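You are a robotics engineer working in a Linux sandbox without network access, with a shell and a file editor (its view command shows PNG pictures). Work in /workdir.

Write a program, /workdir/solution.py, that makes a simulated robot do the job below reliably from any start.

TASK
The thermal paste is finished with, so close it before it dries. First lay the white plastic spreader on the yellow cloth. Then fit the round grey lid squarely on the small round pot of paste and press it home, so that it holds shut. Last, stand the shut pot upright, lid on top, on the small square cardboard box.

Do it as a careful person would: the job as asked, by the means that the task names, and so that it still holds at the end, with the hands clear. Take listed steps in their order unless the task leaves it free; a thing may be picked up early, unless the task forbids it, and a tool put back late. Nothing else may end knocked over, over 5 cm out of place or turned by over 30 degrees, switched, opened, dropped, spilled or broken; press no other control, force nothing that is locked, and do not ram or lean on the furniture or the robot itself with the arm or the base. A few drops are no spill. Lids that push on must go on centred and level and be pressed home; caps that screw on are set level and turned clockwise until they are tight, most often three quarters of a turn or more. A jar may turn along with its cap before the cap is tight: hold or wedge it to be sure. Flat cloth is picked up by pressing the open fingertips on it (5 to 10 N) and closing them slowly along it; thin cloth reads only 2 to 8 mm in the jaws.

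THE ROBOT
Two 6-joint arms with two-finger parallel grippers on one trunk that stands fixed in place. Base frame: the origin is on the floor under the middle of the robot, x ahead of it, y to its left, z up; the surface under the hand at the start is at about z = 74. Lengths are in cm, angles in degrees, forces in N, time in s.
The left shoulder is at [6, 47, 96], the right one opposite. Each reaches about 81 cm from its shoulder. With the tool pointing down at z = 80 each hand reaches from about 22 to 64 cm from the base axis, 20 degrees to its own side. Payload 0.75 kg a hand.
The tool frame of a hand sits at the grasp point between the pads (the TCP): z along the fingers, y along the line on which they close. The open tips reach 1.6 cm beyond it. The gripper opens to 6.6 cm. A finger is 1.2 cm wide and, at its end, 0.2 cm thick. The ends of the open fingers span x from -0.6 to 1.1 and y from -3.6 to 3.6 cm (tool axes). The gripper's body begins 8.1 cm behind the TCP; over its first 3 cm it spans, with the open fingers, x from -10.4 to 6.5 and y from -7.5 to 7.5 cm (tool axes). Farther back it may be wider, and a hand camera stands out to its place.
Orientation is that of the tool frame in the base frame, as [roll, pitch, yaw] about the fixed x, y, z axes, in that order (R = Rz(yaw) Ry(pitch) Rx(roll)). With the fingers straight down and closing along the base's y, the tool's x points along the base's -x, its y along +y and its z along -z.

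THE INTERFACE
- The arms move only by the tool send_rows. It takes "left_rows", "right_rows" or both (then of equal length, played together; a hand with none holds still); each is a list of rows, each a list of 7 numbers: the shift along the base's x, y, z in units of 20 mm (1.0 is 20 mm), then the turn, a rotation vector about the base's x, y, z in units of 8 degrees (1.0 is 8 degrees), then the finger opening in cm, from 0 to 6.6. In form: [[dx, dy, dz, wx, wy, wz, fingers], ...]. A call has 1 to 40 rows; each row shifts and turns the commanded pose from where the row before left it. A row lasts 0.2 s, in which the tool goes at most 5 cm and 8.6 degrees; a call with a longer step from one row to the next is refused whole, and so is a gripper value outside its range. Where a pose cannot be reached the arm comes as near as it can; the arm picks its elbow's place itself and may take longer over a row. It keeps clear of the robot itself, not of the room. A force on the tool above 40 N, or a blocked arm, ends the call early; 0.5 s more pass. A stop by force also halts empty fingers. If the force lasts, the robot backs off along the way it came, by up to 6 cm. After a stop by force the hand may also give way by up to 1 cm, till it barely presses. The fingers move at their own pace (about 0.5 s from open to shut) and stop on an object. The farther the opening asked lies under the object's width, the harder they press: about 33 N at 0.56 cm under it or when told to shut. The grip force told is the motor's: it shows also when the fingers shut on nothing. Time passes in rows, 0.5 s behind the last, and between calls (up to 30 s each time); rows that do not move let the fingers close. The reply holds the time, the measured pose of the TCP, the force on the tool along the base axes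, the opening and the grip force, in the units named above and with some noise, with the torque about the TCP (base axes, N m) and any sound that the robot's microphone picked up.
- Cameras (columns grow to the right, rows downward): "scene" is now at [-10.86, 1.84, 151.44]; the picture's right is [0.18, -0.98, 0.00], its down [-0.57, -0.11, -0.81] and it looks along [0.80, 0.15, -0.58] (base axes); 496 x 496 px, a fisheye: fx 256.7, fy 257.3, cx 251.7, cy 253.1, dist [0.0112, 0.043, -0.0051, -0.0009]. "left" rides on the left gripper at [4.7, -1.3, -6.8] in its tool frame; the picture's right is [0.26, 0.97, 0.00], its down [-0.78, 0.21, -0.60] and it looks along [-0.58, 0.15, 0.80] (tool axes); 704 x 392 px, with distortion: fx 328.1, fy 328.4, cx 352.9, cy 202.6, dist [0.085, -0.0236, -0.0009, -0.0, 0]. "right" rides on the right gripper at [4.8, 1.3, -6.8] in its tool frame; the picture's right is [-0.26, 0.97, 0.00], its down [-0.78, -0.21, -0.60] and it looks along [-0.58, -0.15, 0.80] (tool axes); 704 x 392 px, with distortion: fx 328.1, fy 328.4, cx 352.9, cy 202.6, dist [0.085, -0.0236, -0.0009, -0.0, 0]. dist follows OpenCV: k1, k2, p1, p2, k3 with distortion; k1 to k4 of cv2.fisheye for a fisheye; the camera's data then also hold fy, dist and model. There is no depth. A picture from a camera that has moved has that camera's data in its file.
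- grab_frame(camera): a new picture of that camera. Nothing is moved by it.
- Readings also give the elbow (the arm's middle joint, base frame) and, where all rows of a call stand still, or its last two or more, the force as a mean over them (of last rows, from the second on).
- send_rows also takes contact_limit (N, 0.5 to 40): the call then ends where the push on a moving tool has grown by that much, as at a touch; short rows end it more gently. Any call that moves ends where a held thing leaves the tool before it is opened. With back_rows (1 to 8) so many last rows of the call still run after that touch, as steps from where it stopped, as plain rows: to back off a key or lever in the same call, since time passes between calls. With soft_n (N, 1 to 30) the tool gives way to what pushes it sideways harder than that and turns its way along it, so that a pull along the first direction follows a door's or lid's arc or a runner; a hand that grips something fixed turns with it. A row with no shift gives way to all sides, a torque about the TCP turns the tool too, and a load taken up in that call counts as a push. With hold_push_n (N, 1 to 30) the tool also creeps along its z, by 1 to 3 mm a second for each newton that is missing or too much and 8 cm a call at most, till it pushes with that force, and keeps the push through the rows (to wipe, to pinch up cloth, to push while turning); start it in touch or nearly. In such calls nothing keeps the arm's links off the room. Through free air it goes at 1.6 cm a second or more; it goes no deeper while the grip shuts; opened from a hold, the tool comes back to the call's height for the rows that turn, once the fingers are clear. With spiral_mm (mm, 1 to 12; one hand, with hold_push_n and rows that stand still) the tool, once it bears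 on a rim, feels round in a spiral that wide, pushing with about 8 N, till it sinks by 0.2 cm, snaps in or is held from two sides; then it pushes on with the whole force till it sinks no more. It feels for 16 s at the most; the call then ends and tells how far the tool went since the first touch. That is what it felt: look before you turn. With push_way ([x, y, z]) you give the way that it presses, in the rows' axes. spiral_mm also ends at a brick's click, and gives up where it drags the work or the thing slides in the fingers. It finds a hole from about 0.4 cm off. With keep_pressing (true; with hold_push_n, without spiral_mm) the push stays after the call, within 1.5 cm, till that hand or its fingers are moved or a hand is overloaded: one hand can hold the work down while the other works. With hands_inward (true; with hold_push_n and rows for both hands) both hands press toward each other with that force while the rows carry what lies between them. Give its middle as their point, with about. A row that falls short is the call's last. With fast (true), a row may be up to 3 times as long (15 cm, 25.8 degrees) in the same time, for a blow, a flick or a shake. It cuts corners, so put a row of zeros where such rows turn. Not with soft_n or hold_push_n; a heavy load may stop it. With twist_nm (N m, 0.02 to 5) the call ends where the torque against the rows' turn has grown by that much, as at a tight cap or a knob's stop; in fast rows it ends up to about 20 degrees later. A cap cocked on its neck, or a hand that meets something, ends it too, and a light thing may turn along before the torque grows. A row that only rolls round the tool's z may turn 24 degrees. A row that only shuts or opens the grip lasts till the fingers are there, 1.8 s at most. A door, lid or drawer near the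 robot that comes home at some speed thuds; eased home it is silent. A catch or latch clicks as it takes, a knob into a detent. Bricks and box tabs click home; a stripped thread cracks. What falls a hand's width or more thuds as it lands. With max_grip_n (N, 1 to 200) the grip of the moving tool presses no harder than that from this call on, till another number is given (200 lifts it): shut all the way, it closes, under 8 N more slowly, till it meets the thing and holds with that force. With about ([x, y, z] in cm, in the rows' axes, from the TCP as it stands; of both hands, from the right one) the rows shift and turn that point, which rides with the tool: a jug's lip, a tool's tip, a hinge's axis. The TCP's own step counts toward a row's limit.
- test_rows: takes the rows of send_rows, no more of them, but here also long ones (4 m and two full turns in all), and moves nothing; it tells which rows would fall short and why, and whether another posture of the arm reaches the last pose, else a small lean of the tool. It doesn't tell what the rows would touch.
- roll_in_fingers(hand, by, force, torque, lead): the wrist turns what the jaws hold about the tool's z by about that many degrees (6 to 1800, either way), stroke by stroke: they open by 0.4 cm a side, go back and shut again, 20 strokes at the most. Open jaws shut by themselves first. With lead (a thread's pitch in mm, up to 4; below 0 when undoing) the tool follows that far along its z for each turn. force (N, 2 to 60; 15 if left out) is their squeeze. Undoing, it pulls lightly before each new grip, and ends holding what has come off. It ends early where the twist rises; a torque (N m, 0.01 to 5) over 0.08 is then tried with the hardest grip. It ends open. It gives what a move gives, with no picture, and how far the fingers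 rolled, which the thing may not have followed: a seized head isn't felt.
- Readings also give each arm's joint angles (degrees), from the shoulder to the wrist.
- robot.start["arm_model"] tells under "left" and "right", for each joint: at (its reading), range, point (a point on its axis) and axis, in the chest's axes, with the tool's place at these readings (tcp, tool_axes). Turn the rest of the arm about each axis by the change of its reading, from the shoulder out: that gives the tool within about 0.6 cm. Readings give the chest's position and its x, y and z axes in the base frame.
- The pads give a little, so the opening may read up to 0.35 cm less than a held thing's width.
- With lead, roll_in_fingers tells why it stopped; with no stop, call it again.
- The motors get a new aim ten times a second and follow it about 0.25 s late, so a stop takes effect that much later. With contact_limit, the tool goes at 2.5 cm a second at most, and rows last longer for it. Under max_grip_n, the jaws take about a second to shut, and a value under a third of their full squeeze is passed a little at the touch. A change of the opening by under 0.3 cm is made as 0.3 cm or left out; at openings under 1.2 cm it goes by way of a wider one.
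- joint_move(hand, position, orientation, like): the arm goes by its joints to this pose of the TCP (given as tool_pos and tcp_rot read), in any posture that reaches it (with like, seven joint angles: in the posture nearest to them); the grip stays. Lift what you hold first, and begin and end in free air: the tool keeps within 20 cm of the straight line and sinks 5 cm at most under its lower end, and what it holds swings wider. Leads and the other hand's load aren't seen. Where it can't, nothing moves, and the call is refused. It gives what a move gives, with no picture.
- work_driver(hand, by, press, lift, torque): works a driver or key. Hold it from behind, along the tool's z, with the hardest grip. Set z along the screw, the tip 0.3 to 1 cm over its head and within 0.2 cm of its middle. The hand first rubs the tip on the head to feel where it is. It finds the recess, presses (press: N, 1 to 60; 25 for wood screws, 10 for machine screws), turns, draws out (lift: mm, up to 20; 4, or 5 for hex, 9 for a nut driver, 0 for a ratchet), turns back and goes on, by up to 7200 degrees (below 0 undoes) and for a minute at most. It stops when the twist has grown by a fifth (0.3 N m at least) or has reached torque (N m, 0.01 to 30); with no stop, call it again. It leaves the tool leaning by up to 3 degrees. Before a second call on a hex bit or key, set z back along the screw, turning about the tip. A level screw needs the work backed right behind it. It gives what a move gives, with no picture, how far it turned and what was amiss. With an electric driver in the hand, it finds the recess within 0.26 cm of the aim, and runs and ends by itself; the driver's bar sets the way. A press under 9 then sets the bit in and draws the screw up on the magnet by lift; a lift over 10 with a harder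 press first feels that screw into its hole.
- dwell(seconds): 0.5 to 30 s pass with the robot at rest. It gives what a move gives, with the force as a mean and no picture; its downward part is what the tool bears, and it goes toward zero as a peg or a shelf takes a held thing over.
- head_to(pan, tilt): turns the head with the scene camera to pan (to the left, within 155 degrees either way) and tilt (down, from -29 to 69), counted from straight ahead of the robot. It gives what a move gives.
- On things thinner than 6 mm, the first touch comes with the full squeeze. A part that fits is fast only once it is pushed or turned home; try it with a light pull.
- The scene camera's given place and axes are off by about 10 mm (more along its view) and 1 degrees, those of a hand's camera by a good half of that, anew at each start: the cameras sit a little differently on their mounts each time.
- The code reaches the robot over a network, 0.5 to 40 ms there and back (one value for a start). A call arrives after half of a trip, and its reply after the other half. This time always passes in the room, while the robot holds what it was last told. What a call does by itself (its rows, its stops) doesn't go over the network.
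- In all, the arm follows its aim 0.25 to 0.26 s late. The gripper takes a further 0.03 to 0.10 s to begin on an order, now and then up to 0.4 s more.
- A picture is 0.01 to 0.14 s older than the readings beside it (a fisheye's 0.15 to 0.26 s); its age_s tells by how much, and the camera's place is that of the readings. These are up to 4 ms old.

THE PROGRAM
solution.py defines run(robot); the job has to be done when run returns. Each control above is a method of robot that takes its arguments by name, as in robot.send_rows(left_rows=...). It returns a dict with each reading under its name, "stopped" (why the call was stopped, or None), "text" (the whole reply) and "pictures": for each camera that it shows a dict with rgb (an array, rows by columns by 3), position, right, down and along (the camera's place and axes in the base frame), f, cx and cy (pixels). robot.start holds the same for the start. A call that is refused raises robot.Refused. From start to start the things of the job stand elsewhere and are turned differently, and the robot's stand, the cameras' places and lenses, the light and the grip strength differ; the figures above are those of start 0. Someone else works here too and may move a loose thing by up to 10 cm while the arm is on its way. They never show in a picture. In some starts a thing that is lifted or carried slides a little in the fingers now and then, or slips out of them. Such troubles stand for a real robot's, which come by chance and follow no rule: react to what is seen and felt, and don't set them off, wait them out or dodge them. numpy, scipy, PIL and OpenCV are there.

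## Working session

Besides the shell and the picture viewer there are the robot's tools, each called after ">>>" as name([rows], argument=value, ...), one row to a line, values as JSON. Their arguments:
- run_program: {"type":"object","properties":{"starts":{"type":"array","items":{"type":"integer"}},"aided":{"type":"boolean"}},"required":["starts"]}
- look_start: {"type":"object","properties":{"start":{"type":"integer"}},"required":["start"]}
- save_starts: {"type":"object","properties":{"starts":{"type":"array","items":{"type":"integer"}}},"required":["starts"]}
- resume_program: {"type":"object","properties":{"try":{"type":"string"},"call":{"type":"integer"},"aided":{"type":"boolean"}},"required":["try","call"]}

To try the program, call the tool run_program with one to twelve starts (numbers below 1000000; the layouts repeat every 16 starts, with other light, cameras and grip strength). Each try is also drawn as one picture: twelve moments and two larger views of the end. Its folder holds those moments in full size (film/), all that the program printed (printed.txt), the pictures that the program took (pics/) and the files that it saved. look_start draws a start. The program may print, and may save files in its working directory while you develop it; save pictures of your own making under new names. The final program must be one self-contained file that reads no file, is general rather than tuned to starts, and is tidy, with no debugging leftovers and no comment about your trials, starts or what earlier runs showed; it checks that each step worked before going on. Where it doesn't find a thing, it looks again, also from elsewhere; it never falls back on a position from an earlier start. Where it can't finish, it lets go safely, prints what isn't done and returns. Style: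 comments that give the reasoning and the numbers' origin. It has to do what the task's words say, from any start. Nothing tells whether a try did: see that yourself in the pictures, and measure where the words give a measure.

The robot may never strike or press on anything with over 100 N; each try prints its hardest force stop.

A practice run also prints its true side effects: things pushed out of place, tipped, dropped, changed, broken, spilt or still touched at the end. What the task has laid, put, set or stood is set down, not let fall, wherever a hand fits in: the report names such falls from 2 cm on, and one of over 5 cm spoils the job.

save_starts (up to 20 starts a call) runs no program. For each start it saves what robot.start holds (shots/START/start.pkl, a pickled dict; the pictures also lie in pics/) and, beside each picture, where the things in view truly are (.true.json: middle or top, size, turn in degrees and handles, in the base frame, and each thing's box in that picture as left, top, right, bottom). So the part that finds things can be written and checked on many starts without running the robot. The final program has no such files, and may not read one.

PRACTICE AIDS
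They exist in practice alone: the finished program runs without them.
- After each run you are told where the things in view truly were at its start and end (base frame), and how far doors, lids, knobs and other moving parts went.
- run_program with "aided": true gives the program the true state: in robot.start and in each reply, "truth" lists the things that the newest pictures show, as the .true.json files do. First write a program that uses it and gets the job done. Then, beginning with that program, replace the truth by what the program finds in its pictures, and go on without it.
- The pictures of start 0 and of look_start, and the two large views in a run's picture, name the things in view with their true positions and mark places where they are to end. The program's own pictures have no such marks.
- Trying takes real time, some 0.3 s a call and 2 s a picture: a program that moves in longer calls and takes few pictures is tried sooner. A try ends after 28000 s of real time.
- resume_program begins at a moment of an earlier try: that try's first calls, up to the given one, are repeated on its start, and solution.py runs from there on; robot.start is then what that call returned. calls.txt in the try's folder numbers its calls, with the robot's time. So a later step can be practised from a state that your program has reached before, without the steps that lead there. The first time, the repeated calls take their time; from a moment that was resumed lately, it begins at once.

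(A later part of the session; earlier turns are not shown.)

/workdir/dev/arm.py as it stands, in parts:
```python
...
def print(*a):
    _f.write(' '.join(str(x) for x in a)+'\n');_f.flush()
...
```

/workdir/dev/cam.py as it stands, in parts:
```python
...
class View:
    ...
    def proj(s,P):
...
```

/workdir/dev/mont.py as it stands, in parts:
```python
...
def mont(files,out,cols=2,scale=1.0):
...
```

View /workdir/pics/m.png

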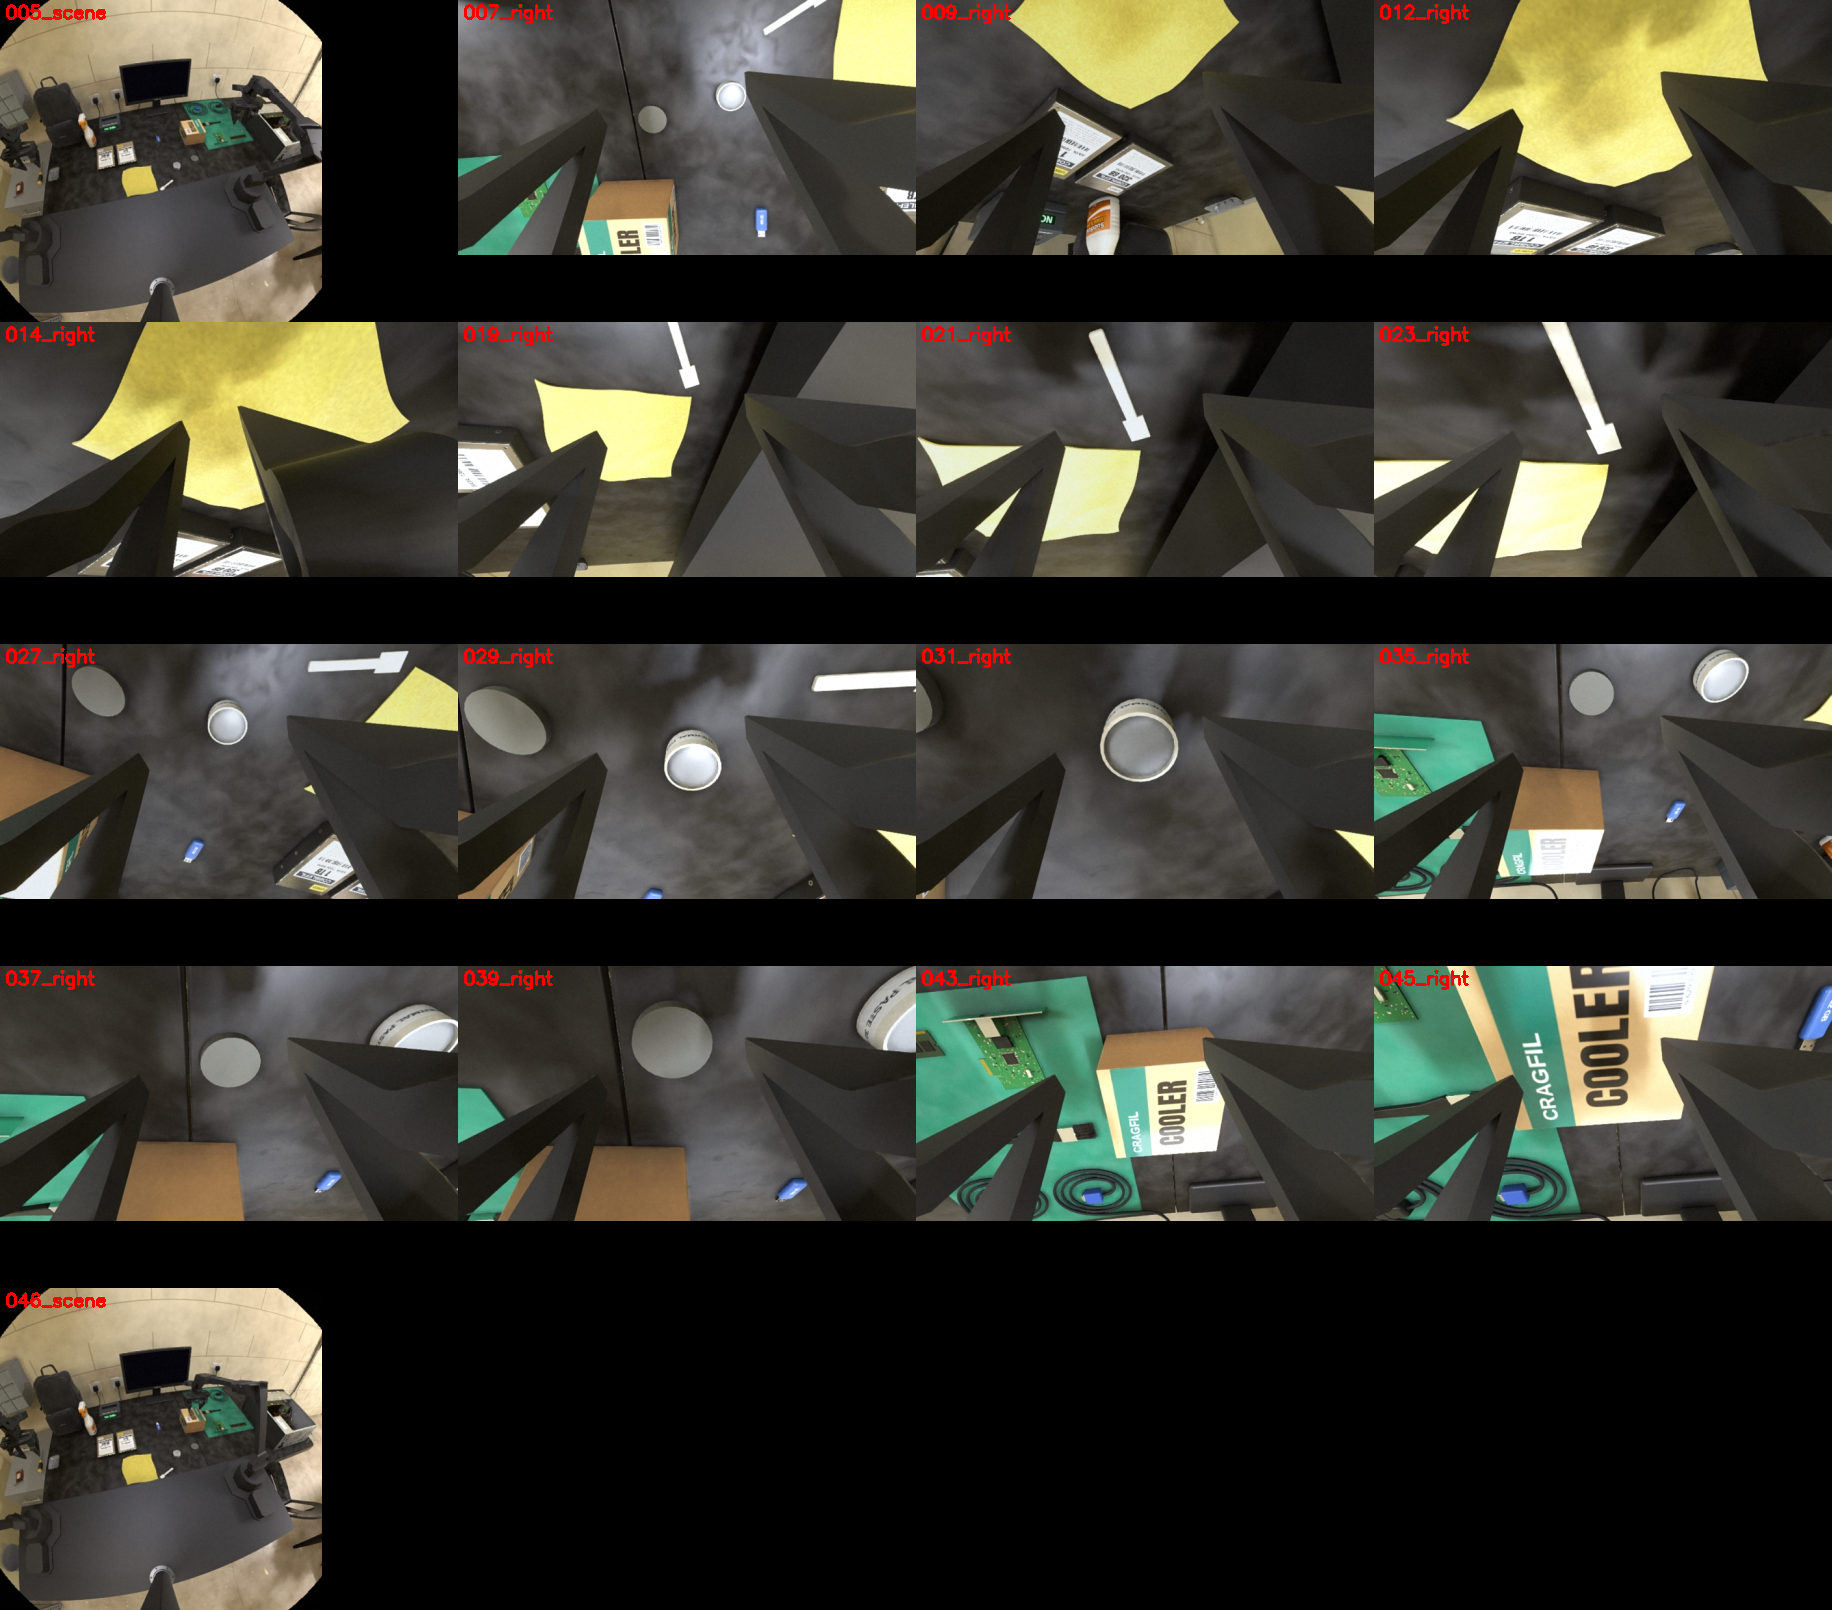

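>>> save_starts(starts=[100,101,102,103,104,105,106,107,108,109,110,111,112,113,114,115])

```text
shots/100: start.pkl, pics/000_scene.true.json, pics/000_right.true.json, pics/000_left.true.json
shots/101: start.pkl, pics/000_scene.true.json, pics/000_right.true.json, pics/000_left.true.json
shots/102: start.pkl, pics/000_scene.true.json, pics/000_right.true.json, pics/000_left.true.json
shots/103: start.pkl, pics/000_scene.true.json, pics/000_right.true.json, pics/000_left.true.json
shots/104: start.pkl, pics/000_scene.true.json, pics/000_right.true.json, pics/000_left.true.json
shots/105: start.pkl, pics/000_scene.true.json, pics/000_right.true.json, pics/000_left.true.json
shots/106: start.pkl, pics/000_scene.true.json, pics/000_right.true.json, pics/000_left.true.json
shots/107: start.pkl, pics/000_scene.true.json, pics/000_right.true.json, pics/000_left.true.json
shots/108: start.pkl, pics/000_scene.true.json, pics/000_right.true.json, pics/000_left.true.json
shots/109: start.pkl, pics/000_scene.true.json, pics/000_right.true.json, pics/000_left.true.json
shots/110: start.pkl, pics/000_scene.true.json, pics/000_right.true.json, pics/000_left.true.json
shots/111: start.pkl, pics/000_scene.true.json, pics/000_right.true.json, pics/000_left.true.json
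shots/112: start.pkl, pics/000_scene.true.json, pics/000_right.true.json, pics/000_left.true.json
shots/113: start.pkl, pics/000_scene.true.json, pics/000_right.true.json, pics/000_left.true.json
shots/114: start.pkl, pics/000_scene.true.json, pics/000_right.true.json, pics/000_left.true.json
shots/115: start.pkl, pics/000_scene.true.json, pics/000_right.true.json, pics/000_left.true.json
```

```bash
cd /workdir; python3 - <<'EOF'
import sys,json; sys.path.insert(0,'/workdir/dev')
from kin import *; from cam import *; from mont import mont
ims=[]
for s in [0,3,7,12,100,103,105,109]:
    V=View(pickle.load(open(f'shots/{s}/start.pkl','rb'))['pictures']['scene'])
    x,y=np.meshgrid(np.arange(82,18,-1/6),np.arange(22,-52,-1/6),indexing='ij')
    px=V.proj(np.dstack([x,y,x*0+74.5])).astype(np.float32)
    o=cv2.remap(V.rgb,px[...,0],px[...,1],cv2.INTER_CUBIC)[:,:,::-1].copy()
    for t in json.load(open(f'shots/{s}/pics/000_scene.true.json'))['things']:
        if 'centre' in t: cv2.circle(o,(int((22-t['centre'][1])*6),int((82-t['centre'][0])*6)),2,(0,0,255),-1)
    ims.append(o)
mont(ims,'pics/m.png',4)
EOF
```

```text
(no output)
```

View /workdir/pics/m.png

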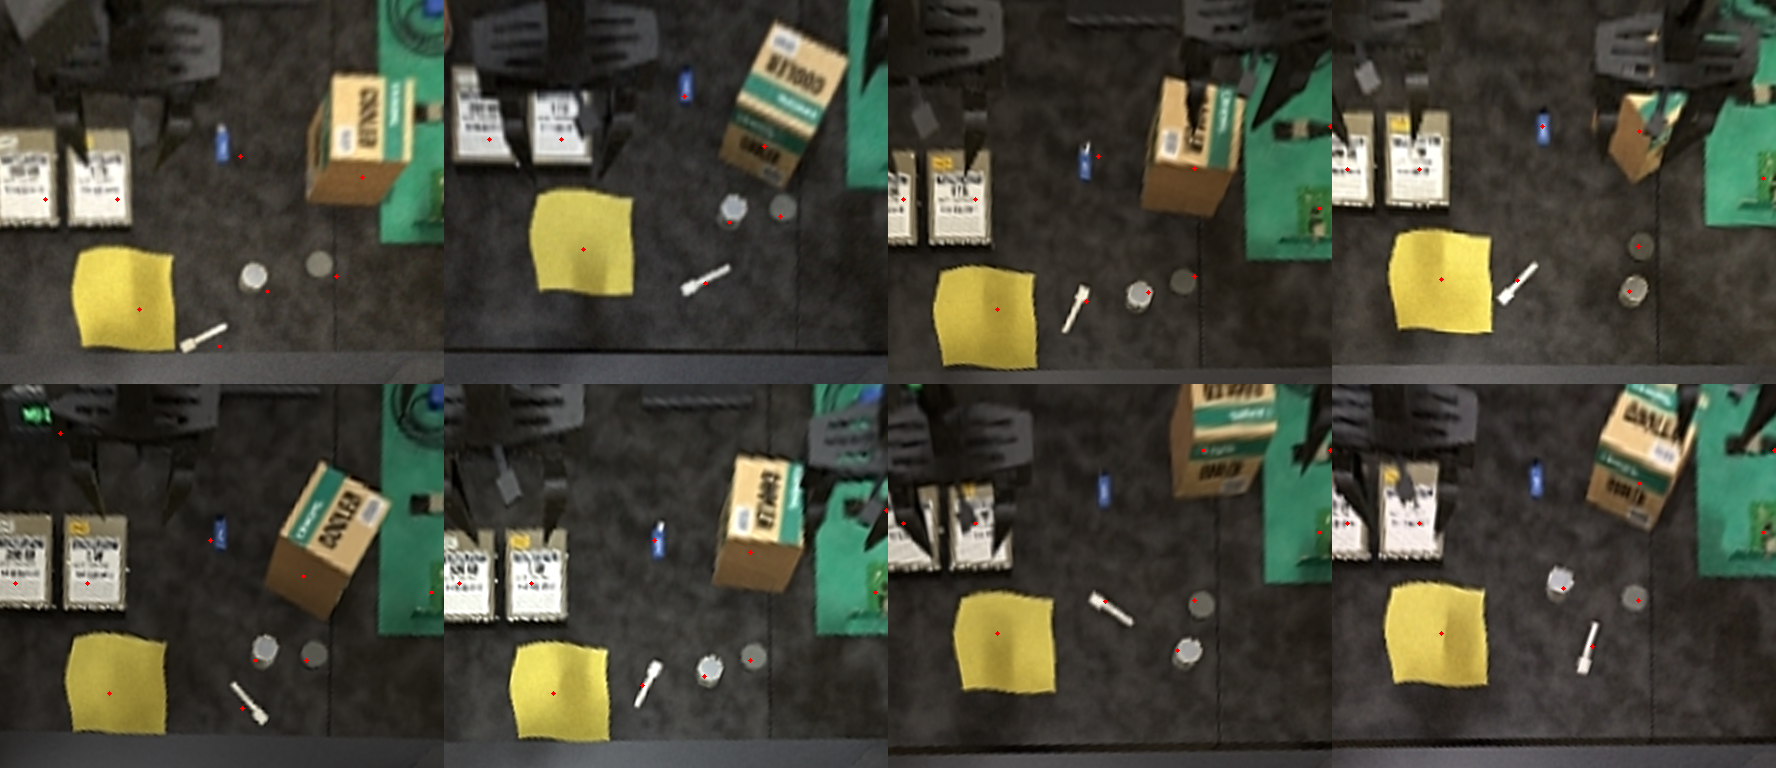

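```bash
cd /workdir; python3 - <<'EOF'
import sys,json; sys.path.insert(0,'/workdir/dev')
from kin import *; from cam import *; from mont import mont
def crop(f,x,y,w=210,h=190): return cv2.resize(cv2.imread(f)[y:y+h,x:x+w],None,fx=2.2,fy=2.2,interpolation=cv2.INTER_CUBIC)
a='runs/007_start16/pics/';b='runs/007_start17/pics/'
ims=[crop(a+'031_right.png',240,50),crop(a+'039_right.png',230,20),crop(b+'031_right.png',260,50),crop(b+'039_right.png',260,20),crop(a+'021_right.png',220,0),crop(b+'021_right.png',260,0),crop(b+'023_right.png',260,30),crop('runs/006_start5/pics/087_right.png',290,130)]
mont(ims,'pics/m.png',4)
EOF
```

```text
[ WARN:0@0.029] global loadsave.cpp:275 findDecoder imread_('runs/007_start17/pics/031_right.png'): can't open/read file: check file path/integrity
Traceback (most recent call last):
  File "<stdin>", line 5, in <module>
  File "<stdin>", line 3, in crop
TypeError: 'NoneType' object is not subscriptable
```

View /workdir/pics/m.png

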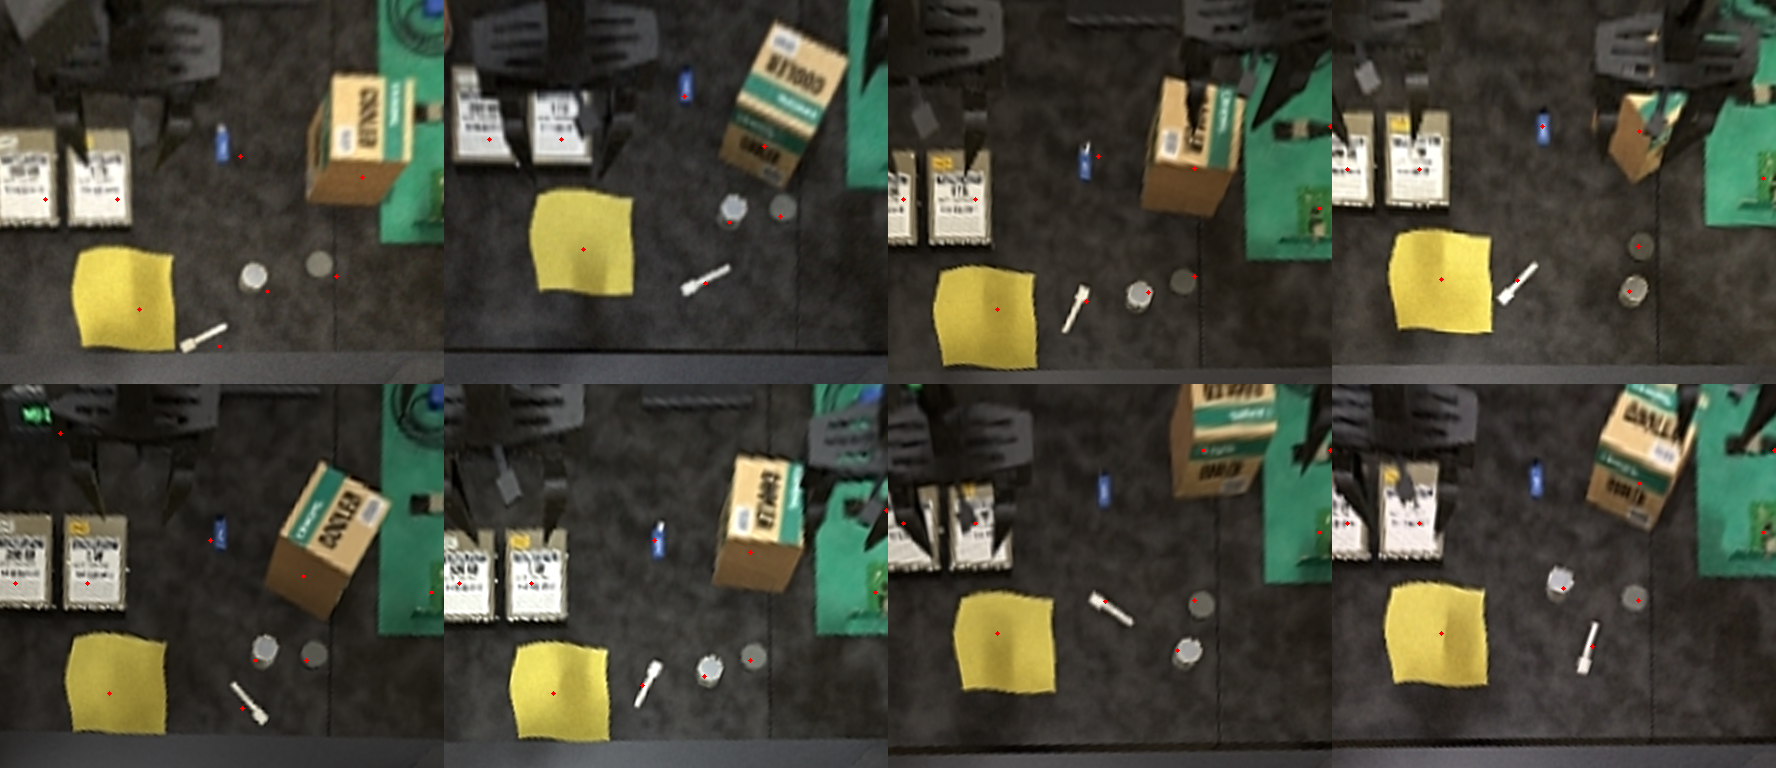

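```bash
cd /workdir; ls . dev runs; cat dev/arm.py
```

```text
.:
dev
pics
runs
shots
solution.py
start0

dev:
arm.py
cam.py
circ.py
e1.py
e2.py
e3.py
e4.py
e5.py
explore_lib.py
kin.py
mont.py

runs:
002_start2
003_start5
004_start5
005_start5
006_start5
007_start16
007_start17
import numpy as np, pickle
from scipy.spatial.transform import Rotation as Rot
np.set_printoptions(precision=2,suppress=True,linewidth=200)
LOG=[]
_f=open('dbg.txt','w')
def print(*a):
    _f.write(' '.join(str(x) for x in a)+'\n');_f.flush()
def rotm(rpy): return Rot.from_euler('xyz',rpy,degrees=True).as_matrix()
def turn(v): return Rot.from_rotvec(v,degrees=True).as_matrix()
def rotvec(R): return Rot.from_matrix(R).as_rotvec(degrees=True)
def ori(yaw,lean=0): return turn([0,0,yaw])@turn([0,-lean,0])@np.diag([-1.,1,-1])
class Chain:
    def __init__(s,start,side):
        m=start['arm_model'][side]; k=[0,1,3,4,5,6]; s.k=k
        s.q0=np.array(m['at'])[k]; s.pt=np.array(m['point'])[k]+start['chest position']; s.ax=np.array(m['axis'])[k]
        s.ax/=np.linalg.norm(s.ax,axis=1)[:,None]
        s.tcp=np.array(m['tcp'])+start['chest position']; s.R0=Rot.from_matrix(np.array(m['tool_axes']).T).as_matrix()
    def fk(s,q):
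        R=np.eye(3);t=np.zeros(3);A=[];P=[]
        Rs=turn(s.ax*(q-s.q0)[:,None])
        for i in range(6):
            A.append(R@s.ax[i]);P.append(R@s.pt[i]+t)
            t=t+R@(s.pt[i]-Rs[i]@s.pt[i]);R=R@Rs[i]
        p=R@s.tcp+t;A=np.array(A)
        return p,R@s.R0,np.vstack([np.cross(A,p-np.array(P)).T,A.T])
    def ik(s,p,R,q):
        q=np.array(q,float)
        for i in range(30):
            a,B,J=s.fk(q)
            d=np.degrees(np.linalg.solve(J,np.r_[p-a,np.radians(rotvec(R@B.T))])); q+=d*min(1,20/(abs(d).max()+1e-9))
            if abs(d).max()<1e-3:break
        return q
class Arm:
    def __init__(s,robot,side):
        s.r=robot;s.side=side;s.C=Chain(robot.start,side);s.read(robot.start)
        s.cp=s.pos.copy();s.cR=s.R.copy();s.g=6.6
        band=np.array([.12,1.1,.45,.2,.3,.2])
        s.lag={1:band.copy(),-1:-band}
    def read(s,r):
        s.last=r;s.pos=np.array(r[s.side+'_tool_pos']);s.R=rotm(r[s.side+'_tcp_rot']);s.w=r[s.side+'_grip_width']
        s.q=s.C.ik(s.pos,s.R,np.array(r[s.side+'_joint angles'])[s.C.k])
        s.F=np.array(r.get(s.side+'_mean force',r[s.side+'_wrist_force']))
    def play(s,poses,still=0,tag='',**k):
        rows=[]
        for p,R in poses:
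            d=p-s.cp;w=rotvec(R@s.cR.T);n=int(max(1,np.ceil(np.linalg.norm(d)/4.9),np.ceil(np.linalg.norm(w)/8.4)))
            rows+=[[*(d/n/2),*(w/n/8),s.g]]*n; s.cp,s.cR=p,R
        rows+=[[0]*6+[s.g]]*still
        for i in range(0,len(rows),40):
            r=s.r.send_rows(**{s.side+'_rows':[[float(x) for x in q] for q in rows[i:i+40]]},**k); s.read(r)
            LOG.append((tag,s.cp.copy(),s.cR.copy(),r))
            if r['stopped']:
                print('STOP',r['stopped']); s.cp,s.cR=s.pos.copy(),s.R.copy();break
        for l in r['text'].split('\n'):
            if 'sound' in l or 'hear' in l: print('  >>',l)
        return r
    def move(s,p,R=None,g=None,step=3,still=1,learn=True,tag='',**k):
        p=np.array(p,float);R=s.R if R is None else R
        if g is not None:s.g=g
        d=p-s.pos;w=rotvec(R@s.R.T);n=int(max(1,np.ceil(np.linalg.norm(d)/step),np.ceil(np.linalg.norm(w)/7)))
        q=s.q;lag=s.C.ik(s.cp,s.cR,q)-q;poses=[];way=np.zeros(6);ref=q
        for i in range(1,n+1):
            q=s.C.ik(s.pos+d*i/n,turn(w*i/n)@s.R,q);dq=q-ref;mv=abs(dq)>np.array([.03,.03,.03,.1,.08,.3])
            way=np.where(mv,np.sign(dq),way);ref=np.where(mv,q,ref)
            lag=np.where(way>0,s.lag[1],np.where(way<0,s.lag[-1],lag))
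            poses.append(s.C.fk(q+lag)[:2])
        q0=s.q
        r=s.play(poses,still,tag,**k)
        if learn and not r['stopped']:
            now=s.C.ik(s.cp,s.cR,s.q)-s.q
            for j in range(6):
                if way[j]:
                    e=now[j]-s.lag[way[j]][j]; s.lag[way[j]][j]+=e; s.lag[-way[j]][j]+=0.3*e
        if tag: print(tag,'t',r['clock'],'err',s.pos-p,rotvec(s.R@R.T),'way',way.astype(int),'dq',s.q-q,'F',s.F,'w',s.w)
        return r
    def settle(s,p,R,tol=.06,tag='',tries=8):
        for i in range(tries):
            s.move(p,R,still=2,tag=tag)
            if np.linalg.norm(s.pos-p)<tol:break
        return i+1
    def nudge(s,p,still=1,learn=(0,1,4),tag=''):
        use=[0,1,4];J=s.C.fk(s.q)[2][:3]*np.pi/180
        dq=np.zeros(6);dq[use]=np.linalg.solve(J[:,use],p-s.pos)
        way=np.where(abs(dq)*np.linalg.norm(J,axis=0)>.015,np.sign(dq),0)
        mid=(s.lag[1]+s.lag[-1])/2;now=s.C.ik(s.cp,s.cR,s.q)-s.q
        half=(s.lag[1]-s.lag[-1])/2
        lag=np.where(way>0,s.lag[1],np.where(way<0,s.lag[-1],np.clip(now,mid-.4*half,mid+.4*half)))
        q0=s.q;q=q0+dq*abs(way)
        r=s.play([s.C.fk(q+lag)[:2]],still,tag)
        for j in learn:
            if way[j]:
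                e=(q-s.q)[j]*.7;s.lag[way[j]][j]+=e
                if s.lag[1][j]<s.lag[-1][j]+.05:s.lag[-way[j]][j]=s.lag[way[j]][j]-.05*way[j]
        if tag:print(tag,'err',s.pos-p,'want',dq[use],'got',(s.q-q0)[:5],'Fz',s.F[2])
    def trim(s,p,tol=.04,tries=8):
        E=[]
        for i in range(tries):
            s.nudge(p);E.append(np.linalg.norm(p-s.pos))
            if E[-1]<tol:break
        print('trim',np.array(E))
    def grip(s,g,still=4,**k):
        s.g=g;r=s.play([],still,**k);print('grip',g,s.w,r[s.side+'_gripper_force']);return r
    def snap(s,tag,cam=None):
        r=s.r.grab_frame(camera=cam or s.side); LOG.append((tag,s.cp.copy(),s.cR.copy(),r)); s.last_pic=r;return r
def thing(r,name):
    for t in r['truth']:
        if t['name'].startswith(name): return t
def save(): pickle.dump(LOG,open('log.pkl','wb'))
def run(robot):
    try: main(robot)
    finally: save()
```

```bash
cd /workdir; cat dev/e4.py; echo ------; cat dev/e5.py; echo -----; cat dev/cam.py; echo ----; cat dev/circ.py; echo ----; cat dev/mont.py
```

```text
OFF=np.array([0,0.,0])
def tr(A,n):
    t=thing(A.last,n) ; return (t['centre'],t['tilt']) if t else None
def main(robot):
    A=Arm(robot,'right')
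    T={n:np.array(thing(robot.start,n)['centre']) for n in ['paste spreader','pot of','lid of','boxed','yellow lint']}
    lid=T['lid of'];pot=T['pot of'];R=ori(25)
    p0=np.r_[lid[:2],82];A.move(p0+[0,0,5],R,tag='go');A.move(p0+[3,3,3],R,tag='go');A.move(p0+[-2,-2,5],R,tag='go');A.move(p0,R,g=5.8,tag='go');A.trim(p0)
    p0[2]=76.5;A.move(p0,R,tag='go');A.trim(p0)
    for i in range(10):
        z=A.pos[2];A.nudge(np.r_[p0[:2],z-.25],learn=(0,4),tag='down')
        if A.F[2]>9:break
    A.nudge(A.pos+[0,0,.08],tag='relax',learn=())
    A.grip(0,6);print(tr(A,'lid'),A.pos);A.snap('gripped')
    A.move(A.pos+[0,0,4],R,step=1,tag='lift');print(tr(A,'lid'),A.pos,A.w)
    D=[]
    for z in(78.5,77.2,76.8):
        c=np.array(tr(A,'lid')[0]);p=A.pos+np.r_[pot[:2],z]+OFF-c
        A.move(p,R,step=1.5,tag='over')
        A.trim(p);print(tr(A,'lid'),A.pos)
    for i in range(10):
        D.append(A.pos-tr(A,'lid')[0]);p=np.mean(D,0)+np.r_[pot[:2],0]+OFF;p[2]=A.pos[2]-.15
        A.nudge(p,learn=(0,4),tag='down');print(tr(A,'lid'),tr(A,'pot'))
        if A.F[2]>9:break
    A.snap('touch')
    K=np.array([1,4.6,4,.2,.65,.2])
    qc=A.C.ik(A.cp,A.cR,A.q)
    for i in range(8):
        J=A.C.fk(A.q)[2][:3];qc=qc+J.T@[0,0,-3]/100/K
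        r=A.play([A.C.fk(qc)[:2]],2);print('press',A.pos,A.F,(qc-A.q)[:5],tr(A,'lid'),tr(A,'pot'),A.w)
        if A.F[2]>31 or r['stopped']:break
    A.snap('pressed')
    A.play([A.C.fk(A.q+(A.lag[1]+A.lag[-1])/2)[:2]],2);print(A.pos);A.grip(6);print(tr(A,'lid'),tr(A,'pot'));A.snap('released')
    A.grip(0,6);A.move(A.pos+[0,0,3],R,step=1,tag='lift');print(tr(A,'lid'),tr(A,'pot'));A.snap('lifted')
    A.move(A.pos-[0,0,3],R,step=1,tag='lower');A.grip(6);A.move(A.pos+[0,0,3],R,step=1,tag='lift');A.snap('end')
    A.move(A.pos+[-4,-2,-1],R,step=1,tag='lift');A.snap('end')
------
def az(p): return np.degrees(np.arctan2(p[1]+47,p[0]-6))
def main(robot):
    A=Arm(robot,'right');B=Arm(robot,'left')
    TT={n:thing(robot.start,n) for n in ['paste spreader','pot of','lid of','boxed','yellow lint']}
    LOG.append(('start',None,None,robot.start))
    T={n:np.array(t['centre']) for n,t in TT.items()}
    B.move([28,38,105],ori(0));A.move([30,-50,104],ori(0))
    LOG.append(('head',None,None,robot.head_to(pan=-15,tilt=55)));A.snap('scene','scene')
    A.move([30,-28,97],ori(10,-15));A.snap('survey')
    c=T['yellow lint'];a=az(c);u=np.array([np.cos(np.radians(a)),np.sin(np.radians(a)),0])
    A.move(np.r_[c[:2],90]-3*u,ori(a,15));A.snap('cloth')
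    A.move(np.r_[c[:2],79]-3.5*u,ori(a,15),still=3);A.snap('tips');A.grip(2.5);A.snap('tips');A.grip(6.6)
    A.move(A.pos+[0,0,8])
    p=T['paste spreader'];y=(TT['paste spreader']['yaw']-az(p)+90)%180-90+az(p);u=turn([0,0,y])[:,0]
    for z,b in((88,3),(81,1),(77.5,0)):
        A.move(np.r_[p[:2],z]-b*u,ori(y,10),still=3);A.snap('spreader')
    A.move(A.pos+[0,0,8])
    for n,ln in(('pot of',0),('lid of',10)):
        p=T[n];y=az(p);u=turn([0,0,y])[:,0]
        for z,b in((88,4),(81,3),(78.5,0)):
            A.move(np.r_[p[:2],z]-b*u,ori(y,ln),still=3);A.snap(n)
        A.move(A.pos+[0,0,9])
    p=T['boxed'];y=az(p);u=turn([0,0,y])[:,0];ln=np.clip((np.hypot(p[0]-6,p[1]+47)-55)*3.2,0,45)
    for z,b in((93,10),(88,0)):
        A.move(np.r_[p[:2],z]-b*u,ori(y,ln),still=3);A.snap('box')
    A.snap('scene2','scene')
    if abs(T['lid of'][0]-36)<.1 and T['lid of'][1]<-33:
      A.move([36,-15,92],ori(45))
      for y,ln in((0,0),(45,0),(90,0),(135,0),(-45,0),(45,15),(45,30),(0,15),(90,15)):
        for z in(75.7,78,81):
          d=np.array([32,-15,z])-A.cp;w=rotvec(ori(y,ln)@A.cR.T)
          rows=[[0,0,0,*(w/8),6.6],[*(d/2),0,0,0,6.6]]+[[-.25,0,0,0,0,0,6.6]]*38
          t=robot.test_rows(right_rows=[[float(x) for x in r] for r in rows])['text'];print(y,ln,z,t[:200])
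-----
import numpy as np,cv2
class View:
    def __init__(s,p):
        s.rgb=p['rgb'];s.c=np.array(p['position'],float)
        M=np.array([p['right'],p['down'],p['along']]).T;u,_,v=np.linalg.svd(M);s.R=u@v
        s.K=np.array([[p['f'],0,p['cx']],[0,p.get('fy',p['f']),p['cy']],[0,0,1.]]);s.d=np.array(p['dist'],float);s.fish=p['model']=='fisheye'
    def proj(s,P):
        P=np.asarray(P,float);q=(P-s.c)@s.R
        x=q[...,0]/q[...,2];y=q[...,1]/q[...,2];r2=x*x+y*y;d=s.d
        if s.fish:
            r=np.sqrt(r2)+1e-12;t=np.arctan(r);k=t*(1+d[0]*t**2+d[1]*t**4+d[2]*t**6+d[3]*t**8)/r;u=x*k;v=y*k
        else:
            k=1+d[0]*r2+d[1]*r2**2+d[4]*r2**3
            u=x*k+2*d[2]*x*y+d[3]*(r2+2*x*x);v=y*k+d[2]*(r2+2*y*y)+2*d[3]*x*y
        return np.stack([u*s.K[0,0]+s.K[0,2],v*s.K[1,1]+s.K[1,2]],-1)
    def rays(s,px):
        px=np.asarray(px,float).reshape(-1,1,2)
        n=(cv2.fisheye.undistortPoints(px,s.K,s.d) if s.fish else cv2.undistortPoints(px,s.K,s.d)).reshape(-1,2)
        return np.c_[n,np.ones(len(n))]@s.R.T
----
import numpy as np,cv2
from scipy.optimize import least_squares
from scipy.ndimage import map_coordinates
def ring(c,n,r,N=120):
    n=n/np.linalg.norm(n);a=np.cross([0,1,0],n);a/=np.linalg.norm(a);b=np.cross(n,a);t=np.linspace(0,2*np.pi,N,endpoint=False)
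    return c+r*(np.cos(t)[:,None]*a+np.sin(t)[:,None]*b)
def edges(V,c,n,r,half,pol=0):
    px=V.proj(ring(c,n,r));out=V.proj(ring(c,n,r*1.02))-px
    tg=np.roll(px,-1,0)-np.roll(px,1,0);nm=np.c_[tg[:,1],-tg[:,0]];nm/=np.linalg.norm(nm,axis=1)[:,None];nm*=np.sign((nm*out).sum(1))[:,None]
    s=np.arange(-half,half+.01,.25);P=px[:,None]+s[None,:,None]*nm[:,None]
    im=cv2.GaussianBlur(V.rgb.astype(np.float32),(0,0),0.8)
    f=lambda P:cv2.remap(im,P[...,0].astype(np.float32),P[...,1].astype(np.float32),cv2.INTER_CUBIC,borderMode=cv2.BORDER_REPLICATE)
    g=f(P-nm[:,None]*.7)-f(P+nm[:,None]*.7)
    m=g.mean(2) if pol else np.linalg.norm(g,axis=2)
    k=m.argmax(1);i=np.arange(len(k))
    return P[i,k],nm,m[i,k]
def fit(V,c,n,r,halves=(12,6,3,2),pol=1):
    x=np.r_[c,n[0]/n[2],n[1]/n[2]]
    for h in halves:
        e,nm,m=edges(V,x[:3],np.r_[x[3:],1],r,h,pol)
        ok=(m>2)&(e[:,1]>2)&(e[:,0]<700)&(e[:,0]>2)
        f=lambda x:((V.proj(ring(x[:3],np.r_[x[3:],1],r))-e)*nm).sum(1)[ok]
        o=least_squares(f,x,loss='cauchy',f_scale=max(.3,h/8));x=o.x
    return x[:3],np.r_[x[3:],1]/np.linalg.norm(np.r_[x[3:],1]),np.median(abs(o.fun)),ok.mean()
----
import sys,cv2,numpy as np,os
def mont(files,out,cols=2,scale=1.0):
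    ims=[]
    for f in files:
        im=cv2.imread(f) if isinstance(f,str) else f.copy()
        if scale!=1: im=cv2.resize(im,None,fx=scale,fy=scale,interpolation=cv2.INTER_AREA if scale<1 else cv2.INTER_CUBIC)
        if isinstance(f,str): cv2.putText(im,os.path.basename(f)[:-4],(5,18),0,.6,(0,0,255),2)
        ims.append(im)
    h=max(i.shape[0] for i in ims);w=max(i.shape[1] for i in ims)
    ims=[cv2.copyMakeBorder(i,0,h-i.shape[0],0,w-i.shape[1],0) for i in ims]
    while len(ims)%cols: ims.append(ims[0]*0)
    cv2.imwrite(out,np.vstack([np.hstack(ims[i:i+cols]) for i in range(0,len(ims),cols)]))
if __name__=='__main__':
    mont(sys.argv[4:],sys.argv[1],int(sys.argv[2]),float(sys.argv[3]))
```

```bash
cd /workdir; ls runs/007_start17 runs/007_start17/pics runs/006_start5/pics; python3 - <<'E'
import pickle,json
L=pickle.load(open('runs/007_start17/log.pkl','rb'))
for i,(t,cp,cR,r) in enumerate(L):
    print(i,t,list(r.get('pictures',{}).keys()))
r=L[-1][3]
print(r.keys())
print({k:v for k,v in r['pictures']['scene'].items() if k!='rgb'})
r=[x for x in L if x[0]=='lid of'][0][3]
print({k:v for k,v in r['pictures']['right'].items() if k!='rgb'})
print(r['text'])
for t in r['truth']: print(t)
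print(L[1][3]['text'])
E
```

```text
runs/006_start5/pics:
000_left.json
000_left.png
000_right.json
000_right.png
000_scene.json
000_scene.png
031_right.json
031_right.png
062_right.json
062_right.png
073_right.json
073_right.png
076_right.json
076_right.png
080_right.json
080_right.png
084_right.json
084_right.png
087_right.json
087_right.png

runs/007_start17:
calls.txt
dbg.txt
film
film.png
log.pkl
pics
printed.txt
solution.py

runs/007_start17/pics:
000_left.json
000_left.png
000_right.json
000_right.png
000_scene.json
000_scene.png
005_scene.json
005_scene.png
007_right.json
007_right.png
010_right.json
010_right.png
012_right.json
012_right.png
014_right.json
014_right.png
019_right.json
019_right.png
021_right.json
021_right.png
024_right.json
024_right.png
027_right.json
027_right.png
030_right.json
030_right.png
032_right.json
032_right.png
036_right.json
036_right.png
038_right.json
038_right.png
040_right.json
040_right.png
044_right.json
044_right.png
046_right.json
046_right.png
047_scene.json
047_scene.png
0 start ['scene', 'right', 'left']
1  []
2  []
3 head []
4 scene ['scene']
5  []
6 survey ['right']
7  []
8 cloth ['right']
9  []
10 tips ['right']
11  []
12 tips ['right']
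13  []
14  []
15  []
16 spreader ['right']
17  []
18 spreader ['right']
19  []
20 spreader ['right']
21  []
22  []
23 pot of ['right']
24  []
25 pot of ['right']
26  []
27 pot of ['right']
28  []
29  []
30 lid of ['right']
31  []
32 lid of ['right']
33  []
34 lid of ['right']
35  []
36  []
37 box ['right']
38  []
39 box ['right']
40 scene2 ['scene']
dict_keys(['stopped', 'text', 'taken', 'truth', 'pictures'])
{'position': array([-12.9 ,  -2.08, 148.32]), 'right': array([-0.2581, -0.9661,  0.    ]), 'down': array([-0.7916,  0.2114, -0.5733]), 'along': array([ 0.5539, -0.148 , -0.8193]), 'f': 256.7, 'cx': 251.7, 'cy': 253.1, 'fy': 257.3, 'dist': array([ 0.0112,  0.043 , -0.0051, -0.0009]), 'model': 'fisheye', 'age_s': 0.228}
{'position': array([ 32.44, -28.42,  94.79]), 'right': array([-0.3298,  0.9428,  0.0475]), 'down': array([0.652 , 0.1911, 0.7337]), 'along': array([ 0.6827,  0.273 , -0.6778]), 'f': 328.1, 'cx': 352.9, 'cy': 202.6, 'fy': 328.4, 'dist': array([ 0.085 , -0.0236, -0.0009, -0.    ,  0.    ]), 'model': 'radial', 'age_s': 0.04}
taken
{'name': 'paste spreader', 'centre': [35.1, -2.5, 74.2], 'size': [8.2, 1.6, 0.5], 'yaw': 14.0, 'tilt': 0, 'foot_top_z': [74.0, 74.5]}
{'name': 'yellow lint-free cloth', 'centre': [35.5, 8.7, 74.1], 'corners': [[43.2, 16.0, 74.1], [27.8, 15.9, 74.1], [27.3, 0.4, 74.1], [42.7, 0.5, 74.1]], 'top_z': 74.5, 'own_corners': [[27.3, 0.4, 74.1], [42.7, 0.5, 74.1], [43.2, 16.0, 74.1], [27.8, 15.9, 74.1]], 'lies_open': 1.0}
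{'name': 'pot of thermal paste', 'centre': [38.5, -13.6, 74.9], 'size': [3.8, 3.8, 1.8], 'yaw': -173.0, 'tilt': 0, 'foot_top_z': [74.0, 75.8]}
{'name': 'boxed cooler', 'centre': [64.1, -23.0, 78.5], 'size': [12.0, 12.0, 9.0], 'yaw': 166.0, 'tilt': 0, 'foot_top_z': [74.0, 83.0]}
{'name': 'lid of the paste pot', 'centre': [41.0, -24.0, 74.3], 'size': [4.2, 4.2, 0.7], 'yaw': 0.0, 'tilt': 0, 'foot_top_z': [74.0, 74.7]}
{'name': 'network card', 'centre': [52.2, -44.9, 75.1], 'size': [9.6, 1.8, 10.2], 'yaw': 0.0, 'tilt': 90, 'foot_top_z': [74.2, 76.0]}
{'name': 'usb stick', 'centre': [61.0, -8.0, 74.4], 'size': [5.8, 1.8, 0.9], 'yaw': 0.0, 'tilt': 0, 'foot_top_z': [74.0, 74.9]}
{'name': 'dusting brush', 'centre': [66.0, -46.7, 74.6], 'size': [15.5, 3.2, 0.8], 'yaw': 90.0, 'tilt': 0, 'foot_top_z': [74.2, 75.0]}
{'name': 'eight gigabyte memory module', 'centre': [50.0, -60.0, 74.4], 'size': [0.3, 13.3, 3.0], 'yaw': 0.0, 'tilt': 90, 'foot_top_z': [74.2, 74.5]}
{'name': 'bottle of cleaning alcohol trigger', 'centre': [65.9, 33.0, 92.0], 'handles': [[65.3, 33.0, 91.5]], 'moves': 'turns', 'axis': [0.0, -1.0, 0.0], 'pivot': [66.4, 33.0, 94.3], 'now': -0.0, 'shut_open': [0.0, 20.0]}
{'name': 'white-tagged hard disk', 'centre': [53.8, 24.5, 75.3], 'size': [10.2, 2.6, 14.7], 'yaw': 90.0, 'tilt': 89, 'foot_top_z': [73.8, 76.7]}
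{'name': 'case screw', 'centre': [49.0, 59.2, 74.8], 'size': [0.7, 0.6, 0.8], 'yaw': 51.0, 'tilt': 0, 'foot_top_z': [74.4, 75.1]}
{'name': 'screw dish', 'centre': [51.0, 58.0, 74.9], 'size': [9.0, 7.0, 1.8], 'yaw': 0.0, 'tilt': 0, 'foot_top_z': [74.0, 75.8]}
{'name': 'green antistatic mat', 'top': [61.0, -48.0, 74.2], 'size': [26.0, 24.0], 'yaw': 0.0}
{'name': 'yellow-tagged hard disk', 'centre': [53.8, 12.5, 75.3], 'size': [10.2, 2.6, 14.7], 'yaw': 90.0, 'tilt': 89, 'foot_top_z': [73.8, 76.7]}
clock: 2.5
left_tool_pos: [27.92, 38.21, 105.7]
left_tcp_rot: [-179.4, 0.3, -179.9]
left_wrist_force: [10.2, -5.7, 5.3]
left_moment: [0.01, -0.38, 0.03]
left_grip_width: 6.61
left_gripper_force: 0.2
left_joint angles: [21.5, -23.5, 0.0, 113.9, 0.5, 89.2, 21.5]
left_elbow: [-0.1, 49.4, 125.89]
right_tool_pos: [38.22, -16.86, 99.06]
right_tcp_rot: [-179.6, -0.5, -179.9]
right_wrist_force: [0.3, 1.7, 1.9]
right_moment: [-0.18, 0.09, -0.01]
right_grip_width: 6.61
right_gripper_force: 0.0
right_joint angles: [43.1, 17.3, 0.0, 80.0, 0.1, 83.4, 42.9]
right_elbow: [16.71, -36.99, 122.9]
left joints allow a turn about the tool's z of: [190.0, -150.0]
chest position: [0.0, -0.0, 96.01]
chest axes: [[1.0, 0.0, 0.0], [0.0, 1.0, 0.0], [0.0, 0.0, 1.0]]
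head pan, tilt: [5.4, 33.2]
```

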